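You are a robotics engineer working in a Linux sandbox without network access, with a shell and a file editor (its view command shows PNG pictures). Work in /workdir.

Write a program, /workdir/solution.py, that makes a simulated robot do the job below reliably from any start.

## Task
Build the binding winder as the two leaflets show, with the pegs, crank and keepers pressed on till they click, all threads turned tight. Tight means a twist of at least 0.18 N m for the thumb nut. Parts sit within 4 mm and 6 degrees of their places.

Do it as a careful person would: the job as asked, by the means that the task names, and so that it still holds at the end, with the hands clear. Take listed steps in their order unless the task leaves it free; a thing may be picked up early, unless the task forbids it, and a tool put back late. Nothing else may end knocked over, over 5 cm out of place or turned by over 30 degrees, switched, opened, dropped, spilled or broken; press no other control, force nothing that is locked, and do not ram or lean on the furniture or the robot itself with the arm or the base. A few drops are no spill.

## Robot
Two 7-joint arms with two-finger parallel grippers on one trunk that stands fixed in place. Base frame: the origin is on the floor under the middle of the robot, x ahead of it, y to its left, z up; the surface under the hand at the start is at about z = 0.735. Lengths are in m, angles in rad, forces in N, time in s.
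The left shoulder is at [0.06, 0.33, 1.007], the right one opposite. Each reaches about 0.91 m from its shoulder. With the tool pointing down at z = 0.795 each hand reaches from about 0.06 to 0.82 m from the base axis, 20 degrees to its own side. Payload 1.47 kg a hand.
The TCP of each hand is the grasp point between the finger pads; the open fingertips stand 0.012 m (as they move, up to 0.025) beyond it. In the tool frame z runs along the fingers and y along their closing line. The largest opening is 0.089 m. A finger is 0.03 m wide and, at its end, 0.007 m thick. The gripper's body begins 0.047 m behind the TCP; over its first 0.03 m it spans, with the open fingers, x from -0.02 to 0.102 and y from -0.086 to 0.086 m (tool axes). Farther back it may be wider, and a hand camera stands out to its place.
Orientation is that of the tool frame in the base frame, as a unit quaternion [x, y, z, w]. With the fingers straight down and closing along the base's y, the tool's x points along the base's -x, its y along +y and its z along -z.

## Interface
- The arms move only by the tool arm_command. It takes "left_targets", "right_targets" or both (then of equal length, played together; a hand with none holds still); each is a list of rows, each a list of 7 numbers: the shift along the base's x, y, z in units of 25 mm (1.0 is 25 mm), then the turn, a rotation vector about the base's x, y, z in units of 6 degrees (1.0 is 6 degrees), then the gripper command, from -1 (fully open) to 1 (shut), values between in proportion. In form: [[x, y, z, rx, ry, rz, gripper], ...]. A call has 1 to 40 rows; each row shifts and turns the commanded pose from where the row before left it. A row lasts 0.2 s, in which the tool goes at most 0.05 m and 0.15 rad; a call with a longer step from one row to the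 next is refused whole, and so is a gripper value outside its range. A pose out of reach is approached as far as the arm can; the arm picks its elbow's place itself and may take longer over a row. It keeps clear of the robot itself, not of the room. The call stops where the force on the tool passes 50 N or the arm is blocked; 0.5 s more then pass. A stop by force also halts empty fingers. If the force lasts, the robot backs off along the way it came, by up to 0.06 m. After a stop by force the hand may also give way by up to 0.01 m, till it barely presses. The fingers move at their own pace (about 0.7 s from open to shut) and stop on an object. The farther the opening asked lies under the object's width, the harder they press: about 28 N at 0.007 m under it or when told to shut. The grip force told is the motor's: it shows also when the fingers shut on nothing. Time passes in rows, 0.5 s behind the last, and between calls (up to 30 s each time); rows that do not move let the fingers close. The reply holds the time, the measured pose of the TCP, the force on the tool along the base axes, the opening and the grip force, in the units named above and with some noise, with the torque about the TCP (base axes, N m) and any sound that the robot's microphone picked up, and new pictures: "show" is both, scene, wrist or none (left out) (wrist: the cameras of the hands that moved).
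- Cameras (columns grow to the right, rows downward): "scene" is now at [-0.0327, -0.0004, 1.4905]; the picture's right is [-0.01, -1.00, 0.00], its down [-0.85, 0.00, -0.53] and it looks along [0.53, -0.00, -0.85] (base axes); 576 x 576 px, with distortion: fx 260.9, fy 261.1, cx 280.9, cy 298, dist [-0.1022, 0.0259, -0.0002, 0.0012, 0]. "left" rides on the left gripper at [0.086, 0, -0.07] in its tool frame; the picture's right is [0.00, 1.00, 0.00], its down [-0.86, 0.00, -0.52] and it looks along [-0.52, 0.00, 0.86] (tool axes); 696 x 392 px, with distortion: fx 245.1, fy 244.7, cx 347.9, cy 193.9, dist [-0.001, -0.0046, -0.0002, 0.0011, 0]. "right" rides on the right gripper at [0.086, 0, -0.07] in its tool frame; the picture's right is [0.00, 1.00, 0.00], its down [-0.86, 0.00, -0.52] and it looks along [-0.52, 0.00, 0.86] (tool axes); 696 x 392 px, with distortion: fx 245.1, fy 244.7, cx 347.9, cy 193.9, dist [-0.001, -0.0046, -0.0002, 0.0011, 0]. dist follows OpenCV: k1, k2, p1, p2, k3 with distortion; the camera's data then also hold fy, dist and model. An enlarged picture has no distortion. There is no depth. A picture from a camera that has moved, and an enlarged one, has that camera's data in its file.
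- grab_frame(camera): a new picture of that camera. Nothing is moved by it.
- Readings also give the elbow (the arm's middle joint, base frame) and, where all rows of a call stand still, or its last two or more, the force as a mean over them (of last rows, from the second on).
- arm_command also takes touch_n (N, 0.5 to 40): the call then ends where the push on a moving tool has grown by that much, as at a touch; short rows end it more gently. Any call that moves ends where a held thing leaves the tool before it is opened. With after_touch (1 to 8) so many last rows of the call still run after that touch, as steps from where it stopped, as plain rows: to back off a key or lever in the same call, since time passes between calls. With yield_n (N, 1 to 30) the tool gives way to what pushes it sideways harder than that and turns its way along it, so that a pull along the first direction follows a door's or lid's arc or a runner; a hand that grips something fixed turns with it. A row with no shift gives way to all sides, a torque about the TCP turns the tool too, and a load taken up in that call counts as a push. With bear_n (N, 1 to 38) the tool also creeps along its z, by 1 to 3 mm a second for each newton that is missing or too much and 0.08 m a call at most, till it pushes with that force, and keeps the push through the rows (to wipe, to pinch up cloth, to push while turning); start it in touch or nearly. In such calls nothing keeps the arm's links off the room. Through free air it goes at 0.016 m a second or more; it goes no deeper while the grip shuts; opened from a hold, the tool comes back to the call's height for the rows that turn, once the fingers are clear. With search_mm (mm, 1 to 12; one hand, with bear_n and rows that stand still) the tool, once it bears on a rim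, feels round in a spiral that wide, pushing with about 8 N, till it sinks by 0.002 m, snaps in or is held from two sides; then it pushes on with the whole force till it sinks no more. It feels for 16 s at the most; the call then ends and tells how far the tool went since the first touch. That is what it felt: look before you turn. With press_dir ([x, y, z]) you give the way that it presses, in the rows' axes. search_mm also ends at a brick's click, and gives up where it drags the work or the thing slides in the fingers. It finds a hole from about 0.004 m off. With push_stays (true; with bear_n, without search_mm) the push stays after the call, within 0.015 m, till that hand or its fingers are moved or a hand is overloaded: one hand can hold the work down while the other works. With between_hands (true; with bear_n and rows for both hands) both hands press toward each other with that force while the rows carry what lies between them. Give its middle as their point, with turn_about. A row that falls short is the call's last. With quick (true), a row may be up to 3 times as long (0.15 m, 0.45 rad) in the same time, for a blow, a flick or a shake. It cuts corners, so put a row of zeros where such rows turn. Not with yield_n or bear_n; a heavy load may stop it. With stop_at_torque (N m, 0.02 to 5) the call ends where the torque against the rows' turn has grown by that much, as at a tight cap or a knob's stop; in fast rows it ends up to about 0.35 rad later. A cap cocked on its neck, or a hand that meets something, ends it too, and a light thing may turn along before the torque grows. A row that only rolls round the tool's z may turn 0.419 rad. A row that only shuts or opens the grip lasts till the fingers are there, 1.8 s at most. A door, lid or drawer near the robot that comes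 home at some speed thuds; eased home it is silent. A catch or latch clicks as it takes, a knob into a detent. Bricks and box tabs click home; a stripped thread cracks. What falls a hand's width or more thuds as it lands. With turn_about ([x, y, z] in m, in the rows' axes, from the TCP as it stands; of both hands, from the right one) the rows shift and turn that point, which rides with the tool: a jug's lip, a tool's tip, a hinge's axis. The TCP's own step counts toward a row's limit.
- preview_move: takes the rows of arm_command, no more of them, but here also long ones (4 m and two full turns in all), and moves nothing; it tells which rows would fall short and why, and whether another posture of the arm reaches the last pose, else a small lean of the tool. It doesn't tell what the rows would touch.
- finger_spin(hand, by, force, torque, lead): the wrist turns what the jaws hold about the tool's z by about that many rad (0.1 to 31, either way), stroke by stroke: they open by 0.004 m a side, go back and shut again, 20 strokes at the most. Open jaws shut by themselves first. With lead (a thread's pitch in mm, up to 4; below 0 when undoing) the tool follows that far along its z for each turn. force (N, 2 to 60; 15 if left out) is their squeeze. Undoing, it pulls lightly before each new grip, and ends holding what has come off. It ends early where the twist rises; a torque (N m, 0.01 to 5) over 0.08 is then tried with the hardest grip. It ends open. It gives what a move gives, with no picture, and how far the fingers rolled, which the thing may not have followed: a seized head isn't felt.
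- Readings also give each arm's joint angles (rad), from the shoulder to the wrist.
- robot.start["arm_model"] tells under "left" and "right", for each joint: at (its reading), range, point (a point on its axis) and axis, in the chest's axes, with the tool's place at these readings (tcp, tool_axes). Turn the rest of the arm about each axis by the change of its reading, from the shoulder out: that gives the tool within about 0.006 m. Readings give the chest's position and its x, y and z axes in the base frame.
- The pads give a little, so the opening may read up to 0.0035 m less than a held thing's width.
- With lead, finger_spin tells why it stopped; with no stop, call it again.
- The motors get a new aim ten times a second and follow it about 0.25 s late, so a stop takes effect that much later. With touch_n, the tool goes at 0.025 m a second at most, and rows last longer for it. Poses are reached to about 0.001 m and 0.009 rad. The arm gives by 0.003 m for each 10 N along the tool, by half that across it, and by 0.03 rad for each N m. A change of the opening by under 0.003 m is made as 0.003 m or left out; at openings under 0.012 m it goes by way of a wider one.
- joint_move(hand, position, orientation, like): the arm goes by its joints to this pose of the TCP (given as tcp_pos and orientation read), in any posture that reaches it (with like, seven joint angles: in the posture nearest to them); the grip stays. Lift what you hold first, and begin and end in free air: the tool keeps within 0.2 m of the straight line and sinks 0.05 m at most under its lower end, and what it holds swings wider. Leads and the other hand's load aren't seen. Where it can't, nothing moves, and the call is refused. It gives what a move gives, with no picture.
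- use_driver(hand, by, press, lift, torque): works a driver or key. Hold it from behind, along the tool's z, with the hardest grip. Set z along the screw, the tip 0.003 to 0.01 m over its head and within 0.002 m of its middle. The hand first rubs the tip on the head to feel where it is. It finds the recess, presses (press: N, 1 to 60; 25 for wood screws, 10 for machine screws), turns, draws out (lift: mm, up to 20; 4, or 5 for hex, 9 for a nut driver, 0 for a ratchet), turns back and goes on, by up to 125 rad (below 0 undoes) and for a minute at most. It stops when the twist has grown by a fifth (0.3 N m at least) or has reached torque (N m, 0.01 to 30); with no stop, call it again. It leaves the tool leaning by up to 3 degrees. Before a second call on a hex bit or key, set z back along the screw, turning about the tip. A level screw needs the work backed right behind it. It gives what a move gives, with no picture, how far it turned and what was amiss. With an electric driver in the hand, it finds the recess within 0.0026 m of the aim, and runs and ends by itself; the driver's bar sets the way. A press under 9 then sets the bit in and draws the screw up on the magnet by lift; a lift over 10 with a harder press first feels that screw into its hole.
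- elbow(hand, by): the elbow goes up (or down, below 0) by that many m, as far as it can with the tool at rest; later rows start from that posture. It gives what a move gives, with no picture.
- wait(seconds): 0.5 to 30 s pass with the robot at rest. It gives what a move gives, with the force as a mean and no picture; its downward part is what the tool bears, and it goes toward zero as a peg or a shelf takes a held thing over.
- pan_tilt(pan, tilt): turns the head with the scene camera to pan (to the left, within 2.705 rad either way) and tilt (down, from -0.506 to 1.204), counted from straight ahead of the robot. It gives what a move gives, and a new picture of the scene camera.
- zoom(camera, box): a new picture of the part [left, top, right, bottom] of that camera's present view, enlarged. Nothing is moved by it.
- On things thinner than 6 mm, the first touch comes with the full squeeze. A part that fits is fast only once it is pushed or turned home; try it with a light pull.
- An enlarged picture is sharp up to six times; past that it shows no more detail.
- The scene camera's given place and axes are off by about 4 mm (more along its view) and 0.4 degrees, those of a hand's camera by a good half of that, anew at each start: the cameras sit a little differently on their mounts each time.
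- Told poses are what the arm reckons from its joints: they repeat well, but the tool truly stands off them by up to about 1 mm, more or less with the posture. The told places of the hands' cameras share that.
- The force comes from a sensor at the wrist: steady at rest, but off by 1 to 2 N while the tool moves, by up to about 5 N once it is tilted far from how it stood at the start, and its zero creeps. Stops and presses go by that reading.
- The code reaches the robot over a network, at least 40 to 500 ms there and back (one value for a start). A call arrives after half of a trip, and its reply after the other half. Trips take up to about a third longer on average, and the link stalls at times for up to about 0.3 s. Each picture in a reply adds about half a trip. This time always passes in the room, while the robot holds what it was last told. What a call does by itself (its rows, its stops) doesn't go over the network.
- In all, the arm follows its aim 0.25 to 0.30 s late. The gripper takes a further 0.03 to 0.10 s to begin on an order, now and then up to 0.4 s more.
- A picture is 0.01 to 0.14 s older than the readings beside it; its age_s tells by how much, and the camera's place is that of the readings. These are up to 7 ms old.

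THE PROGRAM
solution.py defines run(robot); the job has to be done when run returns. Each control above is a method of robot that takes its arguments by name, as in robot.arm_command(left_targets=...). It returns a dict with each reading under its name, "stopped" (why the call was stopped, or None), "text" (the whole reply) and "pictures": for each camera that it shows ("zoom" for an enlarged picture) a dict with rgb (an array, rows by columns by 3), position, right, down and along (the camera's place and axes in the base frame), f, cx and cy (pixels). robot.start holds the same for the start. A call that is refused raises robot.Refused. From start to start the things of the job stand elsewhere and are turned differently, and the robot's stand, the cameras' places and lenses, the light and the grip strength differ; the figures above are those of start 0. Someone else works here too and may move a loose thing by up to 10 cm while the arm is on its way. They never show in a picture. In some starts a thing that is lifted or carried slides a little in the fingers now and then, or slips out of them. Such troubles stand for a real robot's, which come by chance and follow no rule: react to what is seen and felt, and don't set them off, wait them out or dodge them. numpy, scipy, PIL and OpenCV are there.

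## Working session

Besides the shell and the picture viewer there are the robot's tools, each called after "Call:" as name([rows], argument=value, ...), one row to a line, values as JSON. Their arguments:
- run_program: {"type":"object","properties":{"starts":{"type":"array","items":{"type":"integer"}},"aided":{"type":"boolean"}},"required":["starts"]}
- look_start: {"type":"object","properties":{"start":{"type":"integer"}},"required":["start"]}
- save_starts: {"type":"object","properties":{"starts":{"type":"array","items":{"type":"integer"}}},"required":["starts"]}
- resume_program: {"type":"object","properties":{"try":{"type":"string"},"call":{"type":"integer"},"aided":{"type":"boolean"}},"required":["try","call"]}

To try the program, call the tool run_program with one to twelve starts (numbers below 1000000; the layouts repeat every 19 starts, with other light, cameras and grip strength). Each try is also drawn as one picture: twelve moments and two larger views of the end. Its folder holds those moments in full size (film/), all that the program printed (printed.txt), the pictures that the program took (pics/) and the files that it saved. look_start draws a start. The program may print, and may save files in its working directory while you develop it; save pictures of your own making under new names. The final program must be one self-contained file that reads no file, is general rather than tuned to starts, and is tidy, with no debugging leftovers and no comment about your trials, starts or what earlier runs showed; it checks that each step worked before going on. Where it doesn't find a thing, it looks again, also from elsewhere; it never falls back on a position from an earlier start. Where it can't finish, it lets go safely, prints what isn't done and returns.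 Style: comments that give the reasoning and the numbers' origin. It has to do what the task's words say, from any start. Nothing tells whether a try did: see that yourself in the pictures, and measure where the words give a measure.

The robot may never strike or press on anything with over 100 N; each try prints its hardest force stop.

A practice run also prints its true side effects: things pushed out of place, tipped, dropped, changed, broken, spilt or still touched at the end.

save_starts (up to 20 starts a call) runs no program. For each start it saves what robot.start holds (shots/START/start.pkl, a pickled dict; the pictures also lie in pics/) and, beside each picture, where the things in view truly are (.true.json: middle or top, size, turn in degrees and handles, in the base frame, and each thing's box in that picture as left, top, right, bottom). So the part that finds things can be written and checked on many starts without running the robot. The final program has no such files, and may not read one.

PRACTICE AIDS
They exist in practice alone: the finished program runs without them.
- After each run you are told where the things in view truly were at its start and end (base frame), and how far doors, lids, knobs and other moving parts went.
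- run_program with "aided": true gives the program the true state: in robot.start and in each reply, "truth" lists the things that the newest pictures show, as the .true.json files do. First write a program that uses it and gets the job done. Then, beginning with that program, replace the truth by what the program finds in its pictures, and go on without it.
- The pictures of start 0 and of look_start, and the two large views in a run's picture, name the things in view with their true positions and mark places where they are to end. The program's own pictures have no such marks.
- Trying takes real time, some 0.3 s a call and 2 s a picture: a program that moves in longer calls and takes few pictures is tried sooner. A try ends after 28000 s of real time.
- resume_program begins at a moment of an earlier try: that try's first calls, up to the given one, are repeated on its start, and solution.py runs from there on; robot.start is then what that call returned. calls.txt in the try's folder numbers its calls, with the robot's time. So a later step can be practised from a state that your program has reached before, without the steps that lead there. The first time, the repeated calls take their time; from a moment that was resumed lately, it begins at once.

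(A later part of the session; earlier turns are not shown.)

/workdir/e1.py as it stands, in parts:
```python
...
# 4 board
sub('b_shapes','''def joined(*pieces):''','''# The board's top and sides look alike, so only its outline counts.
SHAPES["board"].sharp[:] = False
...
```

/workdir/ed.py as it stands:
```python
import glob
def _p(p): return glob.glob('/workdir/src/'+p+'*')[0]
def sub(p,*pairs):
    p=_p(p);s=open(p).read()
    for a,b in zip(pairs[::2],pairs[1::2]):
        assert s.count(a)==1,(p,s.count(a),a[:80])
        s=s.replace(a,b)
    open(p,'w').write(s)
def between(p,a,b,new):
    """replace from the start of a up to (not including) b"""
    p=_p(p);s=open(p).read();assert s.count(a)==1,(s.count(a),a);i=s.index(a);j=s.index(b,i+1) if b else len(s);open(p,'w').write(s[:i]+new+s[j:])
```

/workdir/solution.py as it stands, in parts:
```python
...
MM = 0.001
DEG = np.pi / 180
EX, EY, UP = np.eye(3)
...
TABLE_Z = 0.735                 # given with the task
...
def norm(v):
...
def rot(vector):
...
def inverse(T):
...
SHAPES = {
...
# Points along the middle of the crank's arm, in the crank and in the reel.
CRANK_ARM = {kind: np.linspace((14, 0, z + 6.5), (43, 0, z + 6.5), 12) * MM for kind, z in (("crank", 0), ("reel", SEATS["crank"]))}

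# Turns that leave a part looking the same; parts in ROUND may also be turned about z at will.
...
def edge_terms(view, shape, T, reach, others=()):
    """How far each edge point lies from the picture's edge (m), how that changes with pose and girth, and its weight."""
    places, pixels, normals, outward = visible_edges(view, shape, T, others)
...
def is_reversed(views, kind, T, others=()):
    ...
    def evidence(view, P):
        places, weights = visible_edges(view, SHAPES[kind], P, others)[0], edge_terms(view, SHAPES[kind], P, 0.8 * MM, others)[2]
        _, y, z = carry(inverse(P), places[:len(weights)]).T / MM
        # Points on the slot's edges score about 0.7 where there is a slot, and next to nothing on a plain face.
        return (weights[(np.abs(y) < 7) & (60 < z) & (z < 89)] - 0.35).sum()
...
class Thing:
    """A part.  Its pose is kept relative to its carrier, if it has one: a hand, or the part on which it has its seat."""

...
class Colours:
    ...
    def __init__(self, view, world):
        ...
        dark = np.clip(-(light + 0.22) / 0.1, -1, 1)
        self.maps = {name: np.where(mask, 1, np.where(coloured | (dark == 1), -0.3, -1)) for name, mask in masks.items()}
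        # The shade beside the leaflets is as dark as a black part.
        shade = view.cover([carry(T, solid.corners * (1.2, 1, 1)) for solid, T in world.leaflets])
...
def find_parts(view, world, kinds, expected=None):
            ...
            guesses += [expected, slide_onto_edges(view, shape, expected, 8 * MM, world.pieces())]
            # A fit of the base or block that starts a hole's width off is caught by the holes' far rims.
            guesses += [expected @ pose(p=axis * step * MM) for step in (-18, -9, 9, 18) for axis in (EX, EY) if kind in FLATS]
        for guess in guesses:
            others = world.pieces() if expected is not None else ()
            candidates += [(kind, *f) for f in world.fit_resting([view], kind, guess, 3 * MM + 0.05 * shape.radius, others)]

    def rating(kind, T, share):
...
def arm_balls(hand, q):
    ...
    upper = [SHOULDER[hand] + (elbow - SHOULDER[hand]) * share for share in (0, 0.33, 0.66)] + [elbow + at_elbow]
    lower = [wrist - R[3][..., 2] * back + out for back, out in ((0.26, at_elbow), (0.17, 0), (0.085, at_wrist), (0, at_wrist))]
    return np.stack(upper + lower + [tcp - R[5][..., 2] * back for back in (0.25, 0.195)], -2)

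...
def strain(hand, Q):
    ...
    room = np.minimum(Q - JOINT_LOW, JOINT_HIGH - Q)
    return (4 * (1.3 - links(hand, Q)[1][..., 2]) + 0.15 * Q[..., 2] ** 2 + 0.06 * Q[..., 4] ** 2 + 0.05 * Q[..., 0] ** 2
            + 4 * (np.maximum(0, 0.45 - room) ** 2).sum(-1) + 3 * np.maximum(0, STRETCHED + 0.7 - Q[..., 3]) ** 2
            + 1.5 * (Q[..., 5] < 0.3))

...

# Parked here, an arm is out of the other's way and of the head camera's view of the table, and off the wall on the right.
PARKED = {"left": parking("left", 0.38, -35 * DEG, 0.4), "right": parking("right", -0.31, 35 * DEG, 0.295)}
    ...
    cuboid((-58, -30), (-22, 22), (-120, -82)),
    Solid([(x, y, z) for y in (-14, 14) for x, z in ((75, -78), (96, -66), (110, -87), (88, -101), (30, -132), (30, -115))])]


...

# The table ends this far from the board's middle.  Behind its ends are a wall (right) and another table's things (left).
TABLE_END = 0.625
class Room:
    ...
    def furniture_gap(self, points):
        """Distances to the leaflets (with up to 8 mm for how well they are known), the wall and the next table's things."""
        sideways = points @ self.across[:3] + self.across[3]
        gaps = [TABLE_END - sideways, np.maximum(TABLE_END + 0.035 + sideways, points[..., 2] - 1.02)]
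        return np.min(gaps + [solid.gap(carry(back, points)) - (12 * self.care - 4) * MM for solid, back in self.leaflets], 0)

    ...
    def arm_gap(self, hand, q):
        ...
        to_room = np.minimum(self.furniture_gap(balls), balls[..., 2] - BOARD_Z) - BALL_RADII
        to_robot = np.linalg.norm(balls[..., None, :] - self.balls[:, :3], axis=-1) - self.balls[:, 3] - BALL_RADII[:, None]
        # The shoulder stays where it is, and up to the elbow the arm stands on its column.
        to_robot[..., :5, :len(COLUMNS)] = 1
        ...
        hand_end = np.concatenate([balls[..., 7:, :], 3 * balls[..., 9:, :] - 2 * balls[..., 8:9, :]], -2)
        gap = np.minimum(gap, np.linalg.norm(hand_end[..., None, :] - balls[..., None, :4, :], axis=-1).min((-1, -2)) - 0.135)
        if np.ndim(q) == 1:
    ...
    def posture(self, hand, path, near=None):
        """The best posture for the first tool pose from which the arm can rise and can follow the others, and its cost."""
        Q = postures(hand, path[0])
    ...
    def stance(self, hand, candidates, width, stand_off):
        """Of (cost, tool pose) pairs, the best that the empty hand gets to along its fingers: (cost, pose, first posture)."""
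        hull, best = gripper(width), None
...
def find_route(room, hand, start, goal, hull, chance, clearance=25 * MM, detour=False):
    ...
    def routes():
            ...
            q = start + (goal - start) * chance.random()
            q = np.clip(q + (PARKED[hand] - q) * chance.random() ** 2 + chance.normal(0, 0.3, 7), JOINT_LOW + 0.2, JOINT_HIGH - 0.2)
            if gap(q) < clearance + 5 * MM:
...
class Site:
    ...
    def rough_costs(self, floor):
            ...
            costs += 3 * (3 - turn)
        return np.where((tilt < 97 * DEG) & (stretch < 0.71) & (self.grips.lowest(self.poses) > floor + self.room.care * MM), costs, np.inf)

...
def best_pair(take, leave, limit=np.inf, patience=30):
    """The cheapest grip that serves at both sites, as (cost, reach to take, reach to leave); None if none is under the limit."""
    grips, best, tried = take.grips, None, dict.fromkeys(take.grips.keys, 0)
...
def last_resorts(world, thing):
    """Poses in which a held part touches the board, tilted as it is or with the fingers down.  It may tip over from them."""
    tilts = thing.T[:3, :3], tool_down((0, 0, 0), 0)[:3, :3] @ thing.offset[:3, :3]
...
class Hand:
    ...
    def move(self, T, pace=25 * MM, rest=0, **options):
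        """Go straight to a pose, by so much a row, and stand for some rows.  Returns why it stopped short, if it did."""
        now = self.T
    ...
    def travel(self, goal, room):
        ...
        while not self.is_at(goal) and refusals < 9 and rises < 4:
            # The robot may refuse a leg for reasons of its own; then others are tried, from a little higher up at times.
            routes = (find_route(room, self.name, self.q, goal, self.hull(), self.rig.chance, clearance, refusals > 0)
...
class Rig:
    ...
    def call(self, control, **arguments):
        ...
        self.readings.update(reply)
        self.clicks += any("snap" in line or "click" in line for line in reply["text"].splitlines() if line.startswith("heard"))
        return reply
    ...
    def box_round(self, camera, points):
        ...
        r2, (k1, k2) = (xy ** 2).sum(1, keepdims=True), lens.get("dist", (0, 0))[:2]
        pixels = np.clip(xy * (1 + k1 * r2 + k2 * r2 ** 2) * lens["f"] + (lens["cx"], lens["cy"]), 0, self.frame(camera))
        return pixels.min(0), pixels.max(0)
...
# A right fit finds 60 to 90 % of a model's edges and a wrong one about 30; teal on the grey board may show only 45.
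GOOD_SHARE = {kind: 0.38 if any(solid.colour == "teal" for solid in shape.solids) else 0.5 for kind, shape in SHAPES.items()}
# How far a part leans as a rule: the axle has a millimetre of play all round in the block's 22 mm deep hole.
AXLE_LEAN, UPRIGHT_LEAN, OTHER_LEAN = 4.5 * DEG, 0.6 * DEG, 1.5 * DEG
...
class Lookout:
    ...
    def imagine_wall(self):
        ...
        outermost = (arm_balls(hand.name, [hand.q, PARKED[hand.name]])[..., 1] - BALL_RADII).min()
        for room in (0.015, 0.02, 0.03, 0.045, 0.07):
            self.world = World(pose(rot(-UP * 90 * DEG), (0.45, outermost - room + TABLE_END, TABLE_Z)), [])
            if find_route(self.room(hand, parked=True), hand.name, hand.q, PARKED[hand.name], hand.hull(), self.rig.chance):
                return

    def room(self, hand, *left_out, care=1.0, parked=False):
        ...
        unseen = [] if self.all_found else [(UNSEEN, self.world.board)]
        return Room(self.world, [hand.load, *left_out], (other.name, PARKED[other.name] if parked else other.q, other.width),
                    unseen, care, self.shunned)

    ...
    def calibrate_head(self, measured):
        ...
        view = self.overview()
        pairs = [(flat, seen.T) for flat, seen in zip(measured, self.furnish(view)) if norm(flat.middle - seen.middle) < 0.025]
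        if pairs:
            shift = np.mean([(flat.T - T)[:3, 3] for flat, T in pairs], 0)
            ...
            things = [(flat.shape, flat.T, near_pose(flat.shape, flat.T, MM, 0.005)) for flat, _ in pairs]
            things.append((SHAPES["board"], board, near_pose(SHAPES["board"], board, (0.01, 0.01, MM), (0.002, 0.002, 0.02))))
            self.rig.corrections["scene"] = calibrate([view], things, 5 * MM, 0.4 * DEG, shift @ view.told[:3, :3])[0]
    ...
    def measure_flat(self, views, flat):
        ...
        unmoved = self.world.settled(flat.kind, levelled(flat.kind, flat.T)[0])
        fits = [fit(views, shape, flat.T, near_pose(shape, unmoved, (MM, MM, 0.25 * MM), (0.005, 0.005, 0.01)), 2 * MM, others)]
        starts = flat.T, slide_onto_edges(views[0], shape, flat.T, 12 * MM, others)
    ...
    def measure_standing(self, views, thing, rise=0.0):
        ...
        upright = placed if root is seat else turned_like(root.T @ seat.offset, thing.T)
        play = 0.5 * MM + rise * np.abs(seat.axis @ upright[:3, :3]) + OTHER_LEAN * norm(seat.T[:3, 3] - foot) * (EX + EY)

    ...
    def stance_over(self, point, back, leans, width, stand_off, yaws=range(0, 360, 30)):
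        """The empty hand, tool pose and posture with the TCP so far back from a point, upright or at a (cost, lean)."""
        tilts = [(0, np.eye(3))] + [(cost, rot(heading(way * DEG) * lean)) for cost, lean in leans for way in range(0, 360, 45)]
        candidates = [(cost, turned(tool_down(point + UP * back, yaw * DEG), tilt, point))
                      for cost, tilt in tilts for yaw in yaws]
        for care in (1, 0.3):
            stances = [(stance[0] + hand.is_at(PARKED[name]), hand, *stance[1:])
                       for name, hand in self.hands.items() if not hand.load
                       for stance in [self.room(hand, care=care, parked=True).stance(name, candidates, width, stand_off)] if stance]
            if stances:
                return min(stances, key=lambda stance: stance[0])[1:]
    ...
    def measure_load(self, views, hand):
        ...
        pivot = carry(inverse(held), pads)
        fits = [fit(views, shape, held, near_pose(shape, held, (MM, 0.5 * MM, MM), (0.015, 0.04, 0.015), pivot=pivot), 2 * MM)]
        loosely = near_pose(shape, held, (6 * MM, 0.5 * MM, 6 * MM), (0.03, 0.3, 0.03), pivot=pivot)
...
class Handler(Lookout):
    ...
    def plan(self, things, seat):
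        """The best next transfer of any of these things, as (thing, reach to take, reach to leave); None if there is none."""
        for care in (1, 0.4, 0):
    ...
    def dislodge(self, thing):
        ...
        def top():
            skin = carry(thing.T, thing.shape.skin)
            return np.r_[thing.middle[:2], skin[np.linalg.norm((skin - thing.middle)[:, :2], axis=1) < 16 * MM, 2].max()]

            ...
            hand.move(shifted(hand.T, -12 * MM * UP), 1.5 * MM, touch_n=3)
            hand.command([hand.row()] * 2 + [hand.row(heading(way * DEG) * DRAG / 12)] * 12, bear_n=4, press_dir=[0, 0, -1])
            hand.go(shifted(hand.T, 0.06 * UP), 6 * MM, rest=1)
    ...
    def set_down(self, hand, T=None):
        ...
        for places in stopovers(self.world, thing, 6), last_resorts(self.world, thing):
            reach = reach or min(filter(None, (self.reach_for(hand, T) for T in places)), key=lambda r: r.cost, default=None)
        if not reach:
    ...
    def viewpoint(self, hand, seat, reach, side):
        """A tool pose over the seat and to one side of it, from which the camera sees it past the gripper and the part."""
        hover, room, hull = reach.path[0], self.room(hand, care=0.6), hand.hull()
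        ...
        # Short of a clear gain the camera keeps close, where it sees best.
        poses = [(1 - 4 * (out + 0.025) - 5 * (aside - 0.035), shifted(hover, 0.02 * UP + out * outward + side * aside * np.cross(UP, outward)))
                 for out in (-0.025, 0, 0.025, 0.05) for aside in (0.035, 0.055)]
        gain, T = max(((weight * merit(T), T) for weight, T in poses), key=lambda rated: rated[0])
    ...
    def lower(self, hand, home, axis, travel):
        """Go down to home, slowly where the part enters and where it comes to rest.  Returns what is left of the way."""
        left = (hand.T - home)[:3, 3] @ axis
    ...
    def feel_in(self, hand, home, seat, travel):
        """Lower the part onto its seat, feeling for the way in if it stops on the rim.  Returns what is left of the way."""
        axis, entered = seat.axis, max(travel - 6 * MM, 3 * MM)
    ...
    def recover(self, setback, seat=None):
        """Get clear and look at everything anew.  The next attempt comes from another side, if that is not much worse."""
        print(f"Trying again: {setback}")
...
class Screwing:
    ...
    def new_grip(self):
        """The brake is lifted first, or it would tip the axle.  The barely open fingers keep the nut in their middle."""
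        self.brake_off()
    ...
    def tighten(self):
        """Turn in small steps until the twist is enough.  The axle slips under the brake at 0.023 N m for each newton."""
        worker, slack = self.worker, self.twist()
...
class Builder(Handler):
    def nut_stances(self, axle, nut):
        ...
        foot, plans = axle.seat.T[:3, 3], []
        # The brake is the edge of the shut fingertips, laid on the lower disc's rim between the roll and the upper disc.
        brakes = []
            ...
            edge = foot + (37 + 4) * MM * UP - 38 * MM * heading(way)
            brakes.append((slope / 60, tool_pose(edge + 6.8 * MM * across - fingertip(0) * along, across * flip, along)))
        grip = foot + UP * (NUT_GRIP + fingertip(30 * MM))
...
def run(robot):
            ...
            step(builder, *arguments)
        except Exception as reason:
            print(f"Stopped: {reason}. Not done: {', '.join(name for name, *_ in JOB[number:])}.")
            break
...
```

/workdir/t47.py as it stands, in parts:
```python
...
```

```bash
cd /workdir && python - <<'E'
from ed import *
sub('b_shapes','''CRANK_ARM = {kind: np.linspace((14, 0, z + 6.5), (43, 0, z + 6.5), 12) * MM for kind, z in (("crank", 0), ("reel", SEATS["crank"]))}''',
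'''CRANK_ARM = {kind: np.linspace((14, 0, z + 6.5), (43, 0, z + 6.5), 12) * MM
             for kind, z in (("crank", 0), ("reel", SEATS["crank"]))}''')
sub('d_edges','''"""How far each edge point lies from the picture's edge (m), how that changes with pose and girth, and its weight."""''',
'''"""Each edge point's distance from the picture's edge, how that changes with pose and girth, and its weight."""''',
'''        places, weights = visible_edges(view, SHAPES[kind], P, others)[0], edge_terms(view, SHAPES[kind], P, 0.8 * MM, others)[2]
        _, y, z = carry(inverse(P), places[:len(weights)]).T / MM
''','''        weights = edge_terms(view, SHAPES[kind], P, 0.8 * MM, others)[2]
        _, y, z = carry(inverse(P), visible_edges(view, SHAPES[kind], P, others)[0][:len(weights)]).T / MM
''')
sub('f_world','''"""A part.  Its pose is kept relative to its carrier, if it has one: a hand, or the part on which it has its seat."""''',
'''"""A part.  Its pose is kept relative to its carrier, if it has one: a hand, or the part that it is seated on."""''',
'''np.where(coloured | (dark == 1), -0.3, -1)) for name, mask in masks.items()}''','''np.where(coloured | (dark == 1), -0.3, -1))
                     for name, mask in masks.items()}''',
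'''            # A fit of the base or block that starts a hole's width off is caught by the holes' far rims.
            guesses += [expected @ pose(p=axis * step * MM) for step in (-18, -9, 9, 18) for axis in (EX, EY) if kind in FLATS]
        for guess in guesses:
            others = world.pieces() if expected is not None else ()
            candidates += [(kind, *f) for f in world.fit_resting([view], kind, guess, 3 * MM + 0.05 * shape.radius, others)]
''','''        if expected is not None and kind in FLATS:
            # A fit that starts a hole's width off is caught by the holes' far rims.
            guesses += [expected @ pose(p=axis * step * MM) for step in (-18, -9, 9, 18) for axis in (EX, EY)]
        reach, others = 3 * MM + 0.05 * shape.radius, world.pieces() if expected is not None else ()
        candidates += [(kind, *f) for guess in guesses for f in world.fit_resting([view], kind, guess, reach, others)]
''')
sub('g_arm','''back + out for back, out in ((0.26''','''back + out
             for back, out in ((0.26''',
'''    return (4 * (1.3 - links(hand, Q)[1][..., 2]) + 0.15 * Q[..., 2] ** 2 + 0.06 * Q[..., 4] ** 2 + 0.05 * Q[..., 0] ** 2
''','''    return (4 * (1.3 - links(hand, Q)[1][..., 2])
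            + 0.15 * Q[..., 2] ** 2 + 0.06 * Q[..., 4] ** 2 + 0.05 * Q[..., 0] ** 2
''',
'''# Parked here, an arm is out of the other's way and of the head camera's view of the table, and off the wall on the right.''',
'''# Parked here, an arm is out of the other's way and of the head camera's view, and off the wall on the right.''',
'''for y in (-14, 14) for x, z in ((75''','''for y in (-14, 14)
           for x, z in ((75''',
'''# The table ends this far from the board's middle.  Behind its ends are a wall (right) and another table's things (left).''',
'''# The table ends this far from the board's middle.  Beyond are a wall (right) and another table's things (left).''',
'''"""Distances to the leaflets (with up to 8 mm for how well they are known), the wall and the next table's things."""''',
'''"""Distances to the wall, the next table's things and the leaflets (less up to 8 mm for their uncertainty)."""''',
'''        return np.min(gaps + [solid.gap(carry(back, points)) - (12 * self.care - 4) * MM for solid, back in self.leaflets], 0)''',
'''        gaps += [solid.gap(carry(back, points)) - (12 * self.care - 4) * MM for solid, back in self.leaflets]
        return np.min(gaps, 0)''',
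'''        to_robot = np.linalg.norm(balls[..., None, :] - self.balls[:, :3], axis=-1) - self.balls[:, 3] - BALL_RADII[:, None]''',
'''        to_robot = np.linalg.norm(balls[..., None, :] - self.balls[:, :3], axis=-1)
        to_robot -= self.balls[:, 3] + BALL_RADII[:, None]''',
'''        gap = np.minimum(gap, np.linalg.norm(hand_end[..., None, :] - balls[..., None, :4, :], axis=-1).min((-1, -2)) - 0.135)''',
'''        to_itself = np.linalg.norm(hand_end[..., None, :] - balls[..., None, :4, :], axis=-1) - 0.135
        gap = np.minimum(gap, to_itself.min((-1, -2)))''',
'''"""The best posture for the first tool pose from which the arm can rise and can follow the others, and its cost."""''',
'''"""The best posture at the path's first pose from which the arm can rise and can go on, and its cost."""''',
'''"""Of (cost, tool pose) pairs, the best that the empty hand gets to along its fingers: (cost, pose, first posture)."""''',
'''"""Of (cost, tool pose) pairs, the best that the empty hand gets to along its fingers, with a posture added."""''',
'''            q = np.clip(q + (PARKED[hand] - q) * chance.random() ** 2 + chance.normal(0, 0.3, 7), JOINT_LOW + 0.2, JOINT_HIGH - 0.2)''',
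'''            q = q + (PARKED[hand] - q) * chance.random() ** 2 + chance.normal(0, 0.3, 7)
            q = np.clip(q, JOINT_LOW + 0.2, JOINT_HIGH - 0.2)''')
sub('h_grips','''        return np.where((tilt < 97 * DEG) & (stretch < 0.71) & (self.grips.lowest(self.poses) > floor + self.room.care * MM), costs, np.inf)''',
'''        off_floor = self.grips.lowest(self.poses) > floor + self.room.care * MM
        return np.where((tilt < 97 * DEG) & (stretch < 0.71) & off_floor, costs, np.inf)''',
'''"""The cheapest grip that serves at both sites, as (cost, reach to take, reach to leave); None if none is under the limit."""''',
'''"""The cheapest grip under the limit that serves at both sites: (cost, reach to take, reach to leave) or None."""''',
'''"""Poses in which a held part touches the board, tilted as it is or with the fingers down.  It may tip over from them."""''',
'''"""Poses in which a held part touches the board, tilted as it is or with the fingers down; it may then tip."""''')
sub('i_rig','''"""Go straight to a pose, by so much a row, and stand for some rows.  Returns why it stopped short, if it did."""''',
'''"""Go straight to a pose, by so much a row, and stand for some rows.  Returns why it stopped short, if so."""''',
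'''# The robot may refuse a leg for reasons of its own; then others are tried, from a little higher up at times.''',
'''# The robot may refuse a leg for reasons of its own; then others are tried, at times from higher up.''',
'''        self.clicks += any("snap" in line or "click" in line for line in reply["text"].splitlines() if line.startswith("heard"))''',
'''        sounds = [line for line in reply["text"].splitlines() if line.startswith("heard")]
        self.clicks += any("snap" in sound or "click" in sound for sound in sounds)''',
'''        pixels = np.clip(xy * (1 + k1 * r2 + k2 * r2 ** 2) * lens["f"] + (lens["cx"], lens["cy"]), 0, self.frame(camera))''',
'''        pixels = xy * (1 + k1 * r2 + k2 * r2 ** 2) * lens["f"] + (lens["cx"], lens["cy"])
        pixels = np.clip(pixels, 0, self.frame(camera))''')
sub('j_eyes','''else 0.5 for kind, shape in SHAPES.items()}''','''else 0.5
              for kind, shape in SHAPES.items()}''',
'''        for room in (0.015, 0.02, 0.03, 0.045, 0.07):
            self.world = World(pose(rot(-UP * 90 * DEG), (0.45, outermost - room + TABLE_END, TABLE_Z)), [])
            if find_route(self.room(hand, parked=True), hand.name, hand.q, PARKED[hand.name], hand.hull(), self.rig.chance):
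''','''        for spare in (0.015, 0.02, 0.03, 0.045, 0.07):
            self.world = World(pose(rot(-UP * 90 * DEG), (0.45, outermost - spare + TABLE_END, TABLE_Z)), [])
            room = self.room(hand, parked=True)
            if find_route(room, hand.name, hand.q, PARKED[hand.name], hand.hull(), self.rig.chance):
''',
'''        return Room(self.world, [hand.load, *left_out], (other.name, PARKED[other.name] if parked else other.q, other.width),
                    unseen, care, self.shunned)''','''        other_arm = other.name, PARKED[other.name] if parked else other.q, other.width
        return Room(self.world, [hand.load, *left_out], other_arm, unseen, care, self.shunned)''',
'''zip(measured, self.furnish(view)) if norm''','''zip(measured, self.furnish(view))
                 if norm''',
'''            things.append((SHAPES["board"], board, near_pose(SHAPES["board"], board, (0.01, 0.01, MM), (0.002, 0.002, 0.02))))''',
'''            on_table = near_pose(SHAPES["board"], board, (0.01, 0.01, MM), (0.002, 0.002, 0.02))
            things.append((SHAPES["board"], board, on_table))''',
'''        fits = [fit(views, shape, flat.T, near_pose(shape, unmoved, (MM, MM, 0.25 * MM), (0.005, 0.005, 0.01)), 2 * MM, others)]''',
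'''        firmly = near_pose(shape, unmoved, (MM, MM, 0.25 * MM), (0.005, 0.005, 0.01))
        fits = [fit(views, shape, flat.T, firmly, 2 * MM, others)]''',
'''        play = 0.5 * MM + rise * np.abs(seat.axis @ upright[:3, :3]) + OTHER_LEAN * norm(seat.T[:3, 3] - foot) * (EX + EY)''',
'''        sway = OTHER_LEAN * norm(seat.T[:3, 3] - foot)
        play = 0.5 * MM + rise * np.abs(seat.axis @ upright[:3, :3]) + sway * (EX + EY)''',
'''        tilts = [(0, np.eye(3))] + [(cost, rot(heading(way * DEG) * lean)) for cost, lean in leans for way in range(0, 360, 45)]''',
'''        tilts = [(cost, rot(heading(way * DEG) * lean)) for cost, lean in leans for way in range(0, 360, 45)]''',
'''for cost, tilt in tilts for yaw in yaws]''','''for cost, tilt in [(0, np.eye(3))] + tilts for yaw in yaws]''',
'''            stances = [(stance[0] + hand.is_at(PARKED[name]), hand, *stance[1:])
                       for name, hand in self.hands.items() if not hand.load
                       for stance in [self.room(hand, care=care, parked=True).stance(name, candidates, width, stand_off)] if stance]
''','''            stances = []
            for name, hand in self.hands.items():
                room = self.room(hand, care=care, parked=True)
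                stance = not hand.load and room.stance(name, candidates, width, stand_off)
                if stance:
                    stances.append((stance[0] + hand.is_at(PARKED[name]), hand, *stance[1:]))
''',
'''        fits = [fit(views, shape, held, near_pose(shape, held, (MM, 0.5 * MM, MM), (0.015, 0.04, 0.015), pivot=pivot), 2 * MM)]''',
'''        firmly = near_pose(shape, held, (MM, 0.5 * MM, MM), (0.015, 0.04, 0.015), pivot=pivot)
        fits = [fit(views, shape, held, firmly, 2 * MM)]''')
sub('k_hands','''"""The best next transfer of any of these things, as (thing, reach to take, reach to leave); None if there is none."""''',
'''"""The best next transfer of any of these things: (thing, reach to take, reach to leave) or None."""''',
'''            return np.r_[thing.middle[:2], skin[np.linalg.norm((skin - thing.middle)[:, :2], axis=1) < 16 * MM, 2].max()]''',
'''            under_tips = np.linalg.norm((skin - thing.middle)[:, :2], axis=1) < 16 * MM
            return np.r_[thing.middle[:2], skin[under_tips, 2].max()]''',
'''            hand.command([hand.row()] * 2 + [hand.row(heading(way * DEG) * DRAG / 12)] * 12, bear_n=4, press_dir=[0, 0, -1])''',
'''            rows = [hand.row()] * 2 + [hand.row(heading(way * DEG) * DRAG / 12)] * 12
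            hand.command(rows, bear_n=4, press_dir=[0, 0, -1])''',
'''            reach = reach or min(filter(None, (self.reach_for(hand, T) for T in places)), key=lambda r: r.cost, default=None)''',
'''            reaches = filter(None, (self.reach_for(hand, place) for place in places))
            reach = reach or min(reaches, key=lambda r: r.cost, default=None)''',
'''"""A tool pose over the seat and to one side of it, from which the camera sees it past the gripper and the part."""''',
'''"""A tool pose over the seat and to one side, from which the camera sees it past the gripper and the part."""''',
'''5 * (aside - 0.035), shifted(hover''','''5 * (aside - 0.035),
                  shifted(hover''',
'''"""Go down to home, slowly where the part enters and where it comes to rest.  Returns what is left of the way."""''',
'''"""Go down to home, slowly where the part enters and where it comes to rest.  Returns the way left to go."""''',
'''"""Lower the part onto its seat, feeling for the way in if it stops on the rim.  Returns what is left of the way."""''',
'''"""Lower the part onto its seat, feeling for the way in if it stops on the rim.  Returns the way left to go."""''',
'''"""Get clear and look at everything anew.  The next attempt comes from another side, if that is not much worse."""''',
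'''"""Get clear and look at everything anew.  The next attempt comes from another side, unless much worse."""''')
sub('l_job','''"""The brake is lifted first, or it would tip the axle.  The barely open fingers keep the nut in their middle."""''',
'''"""The brake is lifted first, or it would tip the axle.  The barely open fingers keep the nut between them."""''',
'''"""Turn in small steps until the twist is enough.  The axle slips under the brake at 0.023 N m for each newton."""''',
'''"""Turn in small steps until the twist is enough.  The brake holds the axle with 0.023 N m for each newton."""''',
'''# The brake is the edge of the shut fingertips, laid on the lower disc's rim between the roll and the upper disc.''',
'''# The brake is the edge of the shut fingertips, laid on the lower disc's rim beside the roll.''',
'''            brakes.append((slope / 60, tool_pose(edge + 6.8 * MM * across - fingertip(0) * along, across * flip, along)))''',
'''            tcp = edge + 6.8 * MM * across - fingertip(0) * along
            brakes.append((slope / 60, tool_pose(tcp, across * flip, along)))''',
'''        except Exception as reason:
''','''        except Exception as reason:     # whatever the cause, the hands are still to let go and get clear
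''')
E
./build.sh final; grep -n '.\{121,\}' solution.py; grep -n -i -E "trial|start [0-9]|run 0|debug|TODO|truth|layout|open\(" solution.py; OMP_NUM_THREADS=1 python t47.py; OMP_NUM_THREADS=1 timeout 500 python tp.py 8 9 16 2>&1 | tail -30 | cut -c1-250
```

```text
1369:    def is_open(stops):
1380:        trees = [[way for way in ways_out(q) if is_open(way)] for q in (start, goal)]
1391:            out, back = (next((way + [q] for way in ways if is_open([way[-1], q])), None) for ways in nearest)
[array([ 550. , -132.6,  757.6])] 0.7568967342376709
[array([ 549.9, -132.8,  757.7])] 0.8006412982940674
8 ax:r0.3 ro:r0.8[16s] di:r0.5 nu:l1.2 screw:r cr:l1.6 pe:l1.7 pe:r3.3>l1.9 up:l0.1 up:l0.3 re:r1.2!r[16s]>l0.2 ke:l0.3 ke:l0.8 78s
9 ax:r0.1 ro:l0.7 di:l0.5 nu:l0.4 screw:r cr:l1.3 pe:l1.8 pe:l1.9 up:l0.1 up:l0.3 re:l1.2>l0.2 ke:l0.4 ke:l0.8 54s
16 ax:r0.6 ro:r0.8 di:r0.6 nu:l1.9 screw:r cr:l3.6 pe:r3.1 pe:r2.2>l2.2 up:l0.3 up:l0.5 re:l3.0>l0.6 ke:r0.8 ke:r4.4c0.4[21s]>l1.0 88s
```

```bash
cd /workdir; cp solution.py final_v1.py
```

```text
(no output)
```

Call:
run_program(starts=[103,104,111,109,99,112,108,98], aided=false)

```text
start 103: the program ran to its end; ended at 1253 s after 663 calls; force stops 0; side effects: none; picture: runs/026_start103/film.png
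truly, at the start (base frame, m): winder base middle [0.487, 0.208, 0.755], turned -117.0 degrees; forked upright middle [0.541, 0.402, 0.79], turned -31.0 degrees; forked upright middle [0.694, 0.187, 0.79], turned -32.0 degrees; reel axle middle [0.677, -0.216, 0.811], turned 91.0 degrees; binding roll middle [0.501, -0.029, 0.76], turned 110.0 degrees; reel disc middle [0.455, -0.193, 0.75], turned 5.0 degrees; fork keeper middle [0.409, 0.062, 0.754], turned 28.0 degrees; guide peg middle [0.378, -0.123, 0.751], turned -37.0 degrees; fork keeper middle [0.691, 0.382, 0.754], turned -99.0 degrees; guide peg middle [0.725, 0.014, 0.742], turned -145.0 degrees; thumb nut middle [0.687, 0.555, 0.741], turned -53.0 degrees; red crank middle [0.536, 0.534, 0.75], turned 44.0 degrees; winder project board middle [0.53, 0.15, 0.739], turned -90.0 degrees; spindle rest block middle [0.605, -0.09, 0.757], turned -90.0 degrees
truly, at the end (base frame, m): winder base middle [0.488, 0.208, 0.755], turned -117.0 degrees; forked upright middle [0.541, 0.402, 0.79], turned -31.0 degrees; forked upright middle [0.694, 0.187, 0.79], turned -32.0 degrees; reel axle middle [0.61, -0.091, 0.815], turned 111.0 degrees; binding roll middle [0.61, -0.09, 0.801], turned 100.0 degrees; reel disc middle [0.61, -0.091, 0.823], turned -130.0 degrees; fork keeper middle [0.409, 0.062, 0.754], turned 28.0 degrees; guide peg middle [0.451, 0.252, 0.782], turned 108.0 degrees; fork keeper middle [0.691, 0.382, 0.754], turned -99.0 degrees; guide peg middle [0.725, 0.013, 0.742], turned -145.0 degrees; thumb nut middle [0.61, -0.091, 0.836], turned -109.0 degrees; red crank middle [0.607, -0.073, 0.887], turned 99.0 degrees
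Trying again: the hands cannot both get at the reel
Trying again: the fingers did not close on the peg as meant
Trying again: the fingers met something short of the peg
Trying again: the fingers did not close on the peg as meant
Trying again: the fingers did not close on the peg as meant
Trying again: the fingers met something short of the peg
Trying again: the fingers met something short of the peg
Trying again: the fingers met something short of the peg
Trying again: the fingers met something short of the peg
Trying again: the fingers met something short of the peg
Trying again: the fingers met something short of the peg
Trying again: the fingers met something short of the peg
Stopped: the peg could not be put in its place. Not done: press the right peg in, set the left upright in, set the right upright in, lay the reel into the forks, press the first keeper on, press the second keeper on.

start 104: the program ran to its end; ended at 1301 s after 714 calls; force stops 0; side effects: none; picture: runs/026_start104/film.png
truly, at the start (base frame, m): winder base middle [0.504, 0.215, 0.755], turned -60.0 degrees; forked upright middle [0.342, 0.268, 0.79], turned 128.0 degrees; forked upright middle [0.24, 0.413, 0.79], turned 46.0 degrees; reel axle middle [0.395, -0.094, 0.811], turned 57.0 degrees; binding roll middle [0.248, 0.095, 0.76], turned 19.0 degrees; reel disc middle [0.256, -0.162, 0.75], turned 179.0 degrees; fork keeper middle [0.497, 0.044, 0.754], turned -100.0 degrees; guide peg middle [0.329, 0.066, 0.751], turned 110.0 degrees; fork keeper middle [0.316, 0.336, 0.754], turned 140.0 degrees; guide peg middle [0.295, -0.06, 0.751], turned -9.0 degrees; thumb nut middle [0.434, 0.42, 0.75], turned -127.0 degrees; red crank middle [0.51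, 0.53, 0.752], turned -6.0 degrees; spindle rest block middle [0.455, -0.094, 0.757], turned -90.0 degrees; reel leaflet middle [0.729, -0.281, 0.855], turned -89.0 degrees; winder project board middle [0.378, 0.146, 0.739], turned -90.0 degrees; leaflet middle [0.738, 0.165, 0.868], turned -86.0 degrees
truly, at the end (base frame, m): winder base middle [0.502, 0.216, 0.755], turned -59.0 degrees; forked upright middle [0.501, 0.267, 0.796], turned -59.0 degrees; forked upright middle [0.547, 0.19, 0.796], turned 121.0 degrees; reel axle middle [0.526, 0.223, 0.825], turned 31.0 degrees; binding roll middle [0.519, 0.235, 0.824], turned -149.0 degrees; reel disc middle [0.531, 0.216, 0.825], turned 31.0 degrees; fork keeper middle [0.547, 0.19, 0.843], turned 121.0 degrees; guide peg middle [0.446, 0.208, 0.782], turned -132.0 degrees; fork keeper middle [0.501, 0.267, 0.843], turned -59.0 degrees; guide peg middle [0.468, 0.17, 0.782], turned -150.0 degrees; thumb nut middle [0.537, 0.205, 0.825], turned -149.0 degrees; red crank middle [0.559, 0.159, 0.808], turned -149.0 degrees
Trying again: the left arm was stopped on its way: stopped (left hand): the held thing left the tool; the commanded pose is now the measured one
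Trying again: the reel has slipped
Trying again: the reel has slipped
The binding winder is built.

start 111: the program ran to its end; ended at 1278 s after 735 calls; force stops 0; side effects: none; picture: runs/026_start111/film.png
truly, at the start (base frame, m): winder base middle [0.577, -0.006, 0.755], turned -89.0 degrees; forked upright middle [0.644, 0.415, 0.781], turned 87.0 degrees; forked upright middle [0.622, 0.141, 0.79], turned 104.0 degrees; reel axle middle [0.758, -0.309, 0.811], turned -28.0 degrees; binding roll middle [0.544, -0.144, 0.76], turned 102.0 degrees; reel disc middle [0.471, -0.329, 0.75], turned -152.0 degrees; fork keeper middle [0.69, -0.033, 0.754], turned -134.0 degrees; guide peg middle [0.507, -0.237, 0.751], turned 161.0 degrees; fork keeper middle [0.436, 0.176, 0.754], turned -80.0 degrees; guide peg middle [0.613, -0.347, 0.751], turned -91.0 degrees; thumb nut middle [0.754, 0.288, 0.749], turned -57.0 degrees; red crank middle [0.719, 0.152, 0.753], turned -171.0 degrees; winder project board middle [0.587, -0.006, 0.739], turned -89.0 degrees; spindle rest block middle [0.668, -0.244, 0.757], turned -89.0 degrees
truly, at the end (base frame, m): winder base middle [0.579, -0.008, 0.755], turned -88.0 degrees; forked upright middle [0.603, 0.038, 0.796], turned 92.0 degrees; forked upright middle [0.605, -0.052, 0.796], turned 91.0 degrees; reel axle middle [0.604, -0.014, 0.825], turned -179.0 degrees; binding roll middle [0.604, 0.0, 0.825], turned -179.0 degrees; reel disc middle [0.605, -0.022, 0.825], turned -179.0 degrees; fork keeper middle [0.603, 0.038, 0.843], turned 92.0 degrees; guide peg middle [0.526, 0.013, 0.782], turned -119.0 degrees; fork keeper middle [0.605, -0.052, 0.843], turned -90.0 degrees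; guide peg middle [0.528, -0.031, 0.782], turned -96.0 degrees; thumb nut middle [0.604, -0.035, 0.825], turned 1.0 degrees; red crank middle [0.602, -0.086, 0.807], turned -179.0 degrees
The binding winder is built.

start 109: the program ran to its end; ended at 1335 s after 739 calls; force stops 1, the hardest at 50 N; side effects: none; picture: runs/026_start109/film.png
truly, at the start (base frame, m): winder base middle [0.47, 0.15, 0.755], turned -90.0 degrees; forked upright middle [0.702, 0.483, 0.757], turned 88.0 degrees; forked upright middle [0.699, 0.301, 0.745], turned -39.0 degrees; reel axle middle [0.632, 0.034, 0.811], turned 72.0 degrees; binding roll middle [0.35, 0.01, 0.76], turned -83.0 degrees; reel disc middle [0.349, -0.146, 0.75], turned 93.0 degrees; fork keeper middle [0.345, 0.246, 0.754], turned 66.0 degrees; guide peg middle [0.635, 0.18, 0.751], turned -4.0 degrees; fork keeper middle [0.446, 0.416, 0.754], turned 77.0 degrees; guide peg middle [0.453, -0.077, 0.751], turned 77.0 degrees; thumb nut middle [0.515, 0.383, 0.75], turned -137.0 degrees; red crank middle [0.658, 0.419, 0.75], turned 29.0 degrees; winder project board middle [0.48, 0.15, 0.739], turned -90.0 degrees; spindle rest block middle [0.555, -0.09, 0.757], turned -90.0 degrees
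truly, at the end (base frame, m): winder base middle [0.47, 0.15, 0.755], turned -90.0 degrees; forked upright middle [0.495, 0.106, 0.796], turned 90.0 degrees; forked upright middle [0.495, 0.196, 0.796], turned -90.0 degrees; reel axle middle [0.495, 0.144, 0.825], turned 0.0 degrees; binding roll middle [0.496, 0.158, 0.825], turned -180.0 degrees; reel disc middle [0.496, 0.135, 0.825], turned 0.0 degrees; fork keeper middle [0.495, 0.196, 0.843], turned 91.0 degrees; guide peg middle [0.418, 0.172, 0.781], turned 44.0 degrees; fork keeper middle [0.495, 0.106, 0.843], turned -91.0 degrees; guide peg middle [0.418, 0.128, 0.781], turned -118.0 degrees; thumb nut middle [0.496, 0.123, 0.825], turned 0.0 degrees; red crank middle [0.497, 0.072, 0.807], turned 1.0 degrees
The binding winder is built.

start 99: the program ran to its end; ended at 1319 s after 722 calls; force stops 0; side effects: none; picture: runs/026_start99/film.png
truly, at the start (base frame, m): winder base middle [0.4, 0.044, 0.755], turned 90.0 degrees; forked upright middle [0.626, 0.43, 0.79], turned 15.0 degrees; forked upright middle [0.338, 0.482, 0.79], turned 70.0 degrees; reel axle middle [0.551, -0.252, 0.802], turned 16.0 degrees; binding roll middle [0.536, 0.297, 0.76], turned 161.0 degrees; reel disc middle [0.4, -0.152, 0.75], turned 142.0 degrees; fork keeper middle [0.629, 0.151, 0.754], turned -165.0 degrees; guide peg middle [0.603, 0.1, 0.751], turned -95.0 degrees; fork keeper middle [0.408, 0.587, 0.745], turned 90.0 degrees; guide peg middle [0.711, 0.02, 0.742], turned 7.0 degrees; thumb nut middle [0.392, 0.289, 0.75], turned 83.0 degrees; red crank middle [0.524, 0.448, 0.753], turned -22.0 degrees; winder project board middle [0.48, 0.15, 0.739], turned -90.0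 degrees; spindle rest block middle [0.555, -0.09, 0.757], turned -90.0 degrees; reel leaflet middle [0.782, -0.247, 0.855], turned -95.0 degrees
truly, at the end (base frame, m): winder base middle [0.4, 0.041, 0.755], turned 89.0 degrees; forked upright middle [0.376, 0.086, 0.796], turned 89.0 degrees; forked upright middle [0.374, -0.004, 0.796], turned 89.0 degrees; reel axle middle [0.376, 0.048, 0.825], turned -2.0 degrees; binding roll middle [0.376, 0.034, 0.825], turned 178.0 degrees; reel disc middle [0.376, 0.057, 0.825], turned 178.0 degrees; fork keeper middle [0.376, 0.086, 0.843], turned -92.0 degrees; guide peg middle [0.452, 0.017, 0.782], turned 43.0 degrees; fork keeper middle [0.374, -0.004, 0.843], turned 89.0 degrees; guide peg middle [0.453, 0.061, 0.782], turned -137.0 degrees; thumb nut middle [0.376, 0.069, 0.825], turned 178.0 degrees; red crank middle [0.377, 0.12, 0.807], turned 178.0 degrees
Trying again: the left hand was stopped: stopped in row 5 (left hand): the held thing left the tool; the commanded pose is now the measured one
The binding winder is built.

start 112: the program ran to its end; ended at 1698 s after 917 calls; force stops 1, the hardest at 50 N; side effects: none; picture: runs/026_start112/film.png
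truly, at the start (base frame, m): winder base middle [0.497, 0.0, 0.755], turned 5.0 degrees; forked upright middle [0.277, 0.298, 0.79], turned 95.0 degrees; forked upright middle [0.282, 0.009, 0.79], turned 65.0 degrees; reel axle middle [0.535, -0.406, 0.802], turned 86.0 degrees; binding roll middle [0.349, 0.134, 0.76], turned -170.0 degrees; reel disc middle [0.308, -0.338, 0.75], turned -150.0 degrees; fork keeper middle [0.353, 0.374, 0.754], turned -71.0 degrees; guide peg middle [0.63, -0.165, 0.742], turned -154.0 degrees; fork keeper middle [0.27, 0.084, 0.754], turned 83.0 degrees; guide peg middle [0.578, -0.122, 0.751], turned 70.0 degrees; thumb nut middle [0.434, 0.348, 0.75], turned 122.0 degrees; red crank middle [0.544, 0.228, 0.753], turned 49.0 degrees; winder project board middle [0.43, 0.0, 0.739], turned -90.0 degrees; spindle rest block middle [0.505, -0.24, 0.757], turned -90.0 degrees; leaflet middle [0.776, 0.08, 0.868], turned -89.0 degrees
truly, at the end (base frame, m): winder base middle [0.5, 0.0, 0.755], turned 6.0 degrees; forked upright middle [0.542, 0.03, 0.796], turned -174.0 degrees; forked upright middle [0.453, 0.02, 0.796], turned 6.0 degrees; reel axle middle [0.503, 0.026, 0.825], turned -84.0 degrees; binding roll middle [0.489, 0.024, 0.824], turned 96.0 degrees; reel disc middle [0.512, 0.026, 0.824], turned -84.0 degrees; fork keeper middle [0.452, 0.02, 0.843], turned -174.0 degrees; guide peg middle [0.483, -0.054, 0.781], turned 5.0 degrees; fork keeper middle [0.542, 0.03, 0.843], turned 6.0 degrees; guide peg middle [0.527, -0.05, 0.781], turned 19.0 degrees; thumb nut middle [0.524, 0.028, 0.825], turned -84.0 degrees; red crank middle [0.575, 0.034, 0.807], turned -86.0 degrees
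Trying again: the left hand was stopped: stopped in row 6 (left hand): the held thing left the tool; the commanded pose is now the measured one
Trying again: the left arm was stopped on its way: stopped (left hand): the held thing left the tool; the commanded pose is now the measured one
Trying again: the keeper is not where it was
Trying again: the keeper is not where it was
Trying again: the keeper is not where it was
The binding winder is built.

start 108: the program ran to its end; ended at 1310 s after 732 calls; force stops 0; side effects: none; picture: runs/026_start108/film.png
truly, at the start (base frame, m): winder base middle [0.496, 0.125, 0.755], turned 135.0 degrees; forked upright middle [0.326, 0.341, 0.79], turned 75.0 degrees; forked upright middle [0.592, 0.307, 0.79], turned 2.0 degrees; reel axle middle [0.499, -0.302, 0.802], turned -5.0 degrees; binding roll middle [0.365, -0.071, 0.76], turned 162.0 degrees; reel disc middle [0.344, -0.226, 0.75], turned 6.0 degrees; fork keeper middle [0.349, 0.539, 0.745], turned 69.0 degrees; guide peg middle [0.628, -0.132, 0.751], turned -56.0 degrees; fork keeper middle [0.39, 0.285, 0.754], turned 95.0 degrees; guide peg middle [0.347, -0.146, 0.751], turned -176.0 degrees; thumb nut middle [0.345, 0.455, 0.75], turned -158.0 degrees; red crank middle [0.472, 0.445, 0.753], turned 148.0 degrees; spindle rest block middle [0.555, -0.14, 0.757], turned -90.0 degrees; winder project board middle [0.48, 0.1, 0.739], turned -90.0 degrees
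truly, at the end (base frame, m): winder base middle [0.499, 0.123, 0.755], turned 135.0 degrees; forked upright middle [0.513, 0.073, 0.796], turned -45.0 degrees; forked upright middle [0.45, 0.137, 0.796], turned -45.0 degrees; reel axle middle [0.476, 0.11, 0.825], turned 45.0 degrees; binding roll middle [0.486, 0.099, 0.825], turned 45.0 degrees; reel disc middle [0.47, 0.115, 0.825], turned -135.0 degrees; fork keeper middle [0.45, 0.137, 0.843], turned 135.0 degrees; guide peg middle [0.52, 0.175, 0.782], turned 119.0 degrees; fork keeper middle [0.513, 0.073, 0.843], turned -45.0 degrees; guide peg middle [0.551, 0.144, 0.782], turned 147.0 degrees; thumb nut middle [0.461, 0.125, 0.825], turned 45.0 degrees; red crank middle [0.428, 0.163, 0.807], turned 45.0 degrees
The binding winder is built.

start 98: the program ran to its end; ended at 1641 s after 781 calls; force stops 0; side effects: none; picture: runs/026_start98/film.png
truly, at the start (base frame, m): winder base middle [0.497, 0.069, 0.755], turned 39.0 degrees; forked upright middle [0.224, 0.169, 0.79], turned 166.0 degrees; forked upright middle [0.309, 0.45, 0.781], turned 115.0 degrees; reel axle middle [0.524, -0.136, 0.811], turned 162.0 degrees; binding roll middle [0.33, -0.074, 0.76], turned 71.0 degrees; reel disc middle [0.281, -0.213, 0.75], turned -69.0 degrees; fork keeper middle [0.257, 0.255, 0.754], turned 178.0 degrees; guide peg middle [0.255, 0.089, 0.751], turned -43.0 degrees; fork keeper middle [0.348, 0.006, 0.754], turned -164.0 degrees; guide peg middle [0.409, -0.07, 0.751], turned 159.0 degrees; thumb nut middle [0.331, 0.082, 0.75], turned -86.0 degrees; red crank middle [0.555, 0.376, 0.751], turned 165.0 degrees; spindle rest block middle [0.455, -0.19, 0.757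], turned -90.0 degrees; winder project board middle [0.38, 0.05, 0.739], turned -90.0 degrees; leaflet middle [0.759, 0.064, 0.868], turned -81.0 degrees; reel leaflet middle [0.739, -0.376, 0.855], turned -86.0 degrees
truly, at the end (base frame, m): winder base middle [0.497, 0.069, 0.755], turned 39.0 degrees; forked upright middle [0.516, 0.117, 0.796], turned 39.0 degrees; forked upright middle [0.446, 0.061, 0.796], turned -141.0 degrees; reel axle middle [0.487, 0.094, 0.825], turned -51.0 degrees; binding roll middle [0.476, 0.085, 0.824], turned -51.0 degrees; reel disc middle [0.494, 0.099, 0.825], turned 129.0 degrees; fork keeper middle [0.446, 0.061, 0.843], turned 39.0 degrees; guide peg middle [0.512, 0.015, 0.782], turned 121.0 degrees; fork keeper middle [0.516, 0.117, 0.843], turned -141.0 degrees; guide peg middle [0.546, 0.043, 0.782], turned 104.0 degrees; red crank middle [0.542, 0.14, 0.807], turned 129.0 degrees
Trying again: the right hand was stopped: stopped in row 5 (right hand): the held thing left the tool; the commanded pose is now the measured one
Trying again: no way was found for the right arm
Trying again: the right hand was stopped: stopped in row 4 (right hand): the held thing left the tool; the commanded pose is now the measured one
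The binding winder is built.
```

```bash
cd /workdir; cmp solution.py final_v1.py; ls runs/026_start103; sed -n '440,520p' runs/026_start103/calls.txt | cut -c1-220
```

```text
calls.txt
film
film.png
pics
printed.txt
solution.py
440 775.2 s zoom
441 775.4 s zoom
442 775.5 s zoom
443 775.6 s zoom
444 793.4 s joint_move
445 796.5 s joint_move
446 797.5 s arm_command
447 797.6 s zoom
448 805.0 s joint_move
449 808.1 s joint_move
450 812.1 s joint_move
451 815.0 s joint_move
452 816.0 s arm_command
453 816.1 s zoom
454 822.6 s joint_move
455 823.9 s arm_command
456 823.9 s zoom
457 829.6 s joint_move
458 830.8 s arm_command
459 830.8 s zoom
460 833.3 s arm_command
461 834.7 s arm_command
462 835.7 s arm_command
463 836.7 s arm_command
464 837.7 s arm_command
465 840.3 s arm_command
466 841.6 s arm_command
467 843.0 s arm_command
468 843.9 s arm_command
469 847.8 s joint_move
470 850.6 s joint_move
471 851.9 s joint_move
472 852.0 s zoom
473 852.1 s zoom
474 852.4 s zoom
475 852.5 s zoom
476 852.7 s zoom
477 852.8 s zoom
478 872.5 s joint_move
479 873.9 s joint_move
480 875.1 s arm_command
481 875.1 s zoom
482 880.7 s joint_move
483 884.4 s joint_move
484 885.5 s joint_move
485 886.5 s arm_command
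486 886.5 s zoom
487 888.8 s arm_command
488 890.1 s arm_command
489 891.1 s arm_command
490 892.1 s arm_command
491 893.1 s arm_command
492 895.8 s arm_command
493 897.1 s arm_command
494 898.3 s arm_command
495 899.2 s arm_command
496 903.1 s joint_move
497 906.0 s joint_move
498 907.1 s joint_move
499 907.2 s zoom
500 907.3 s zoom
501 907.4 s zoom
502 907.6 s zoom
503 907.7 s zoom
504 907.8 s zoom
505 928.1 s joint_move
506 929.6 s joint_move
507 930.9 s arm_command
508 931.0 s zoom
509 936.7 s joint_move
510 940.7 s joint_move
511 941.7 s arm_command
512 941.8 s zoom
513 944.6 s arm_command
514 946.0 s arm_command
515 947.0 s arm_command
516 948.0 s arm_command
517 949.0 s arm_command
518 951.3 s arm_command
519 953.1 s arm_command
520 956.3 s joint_move
```

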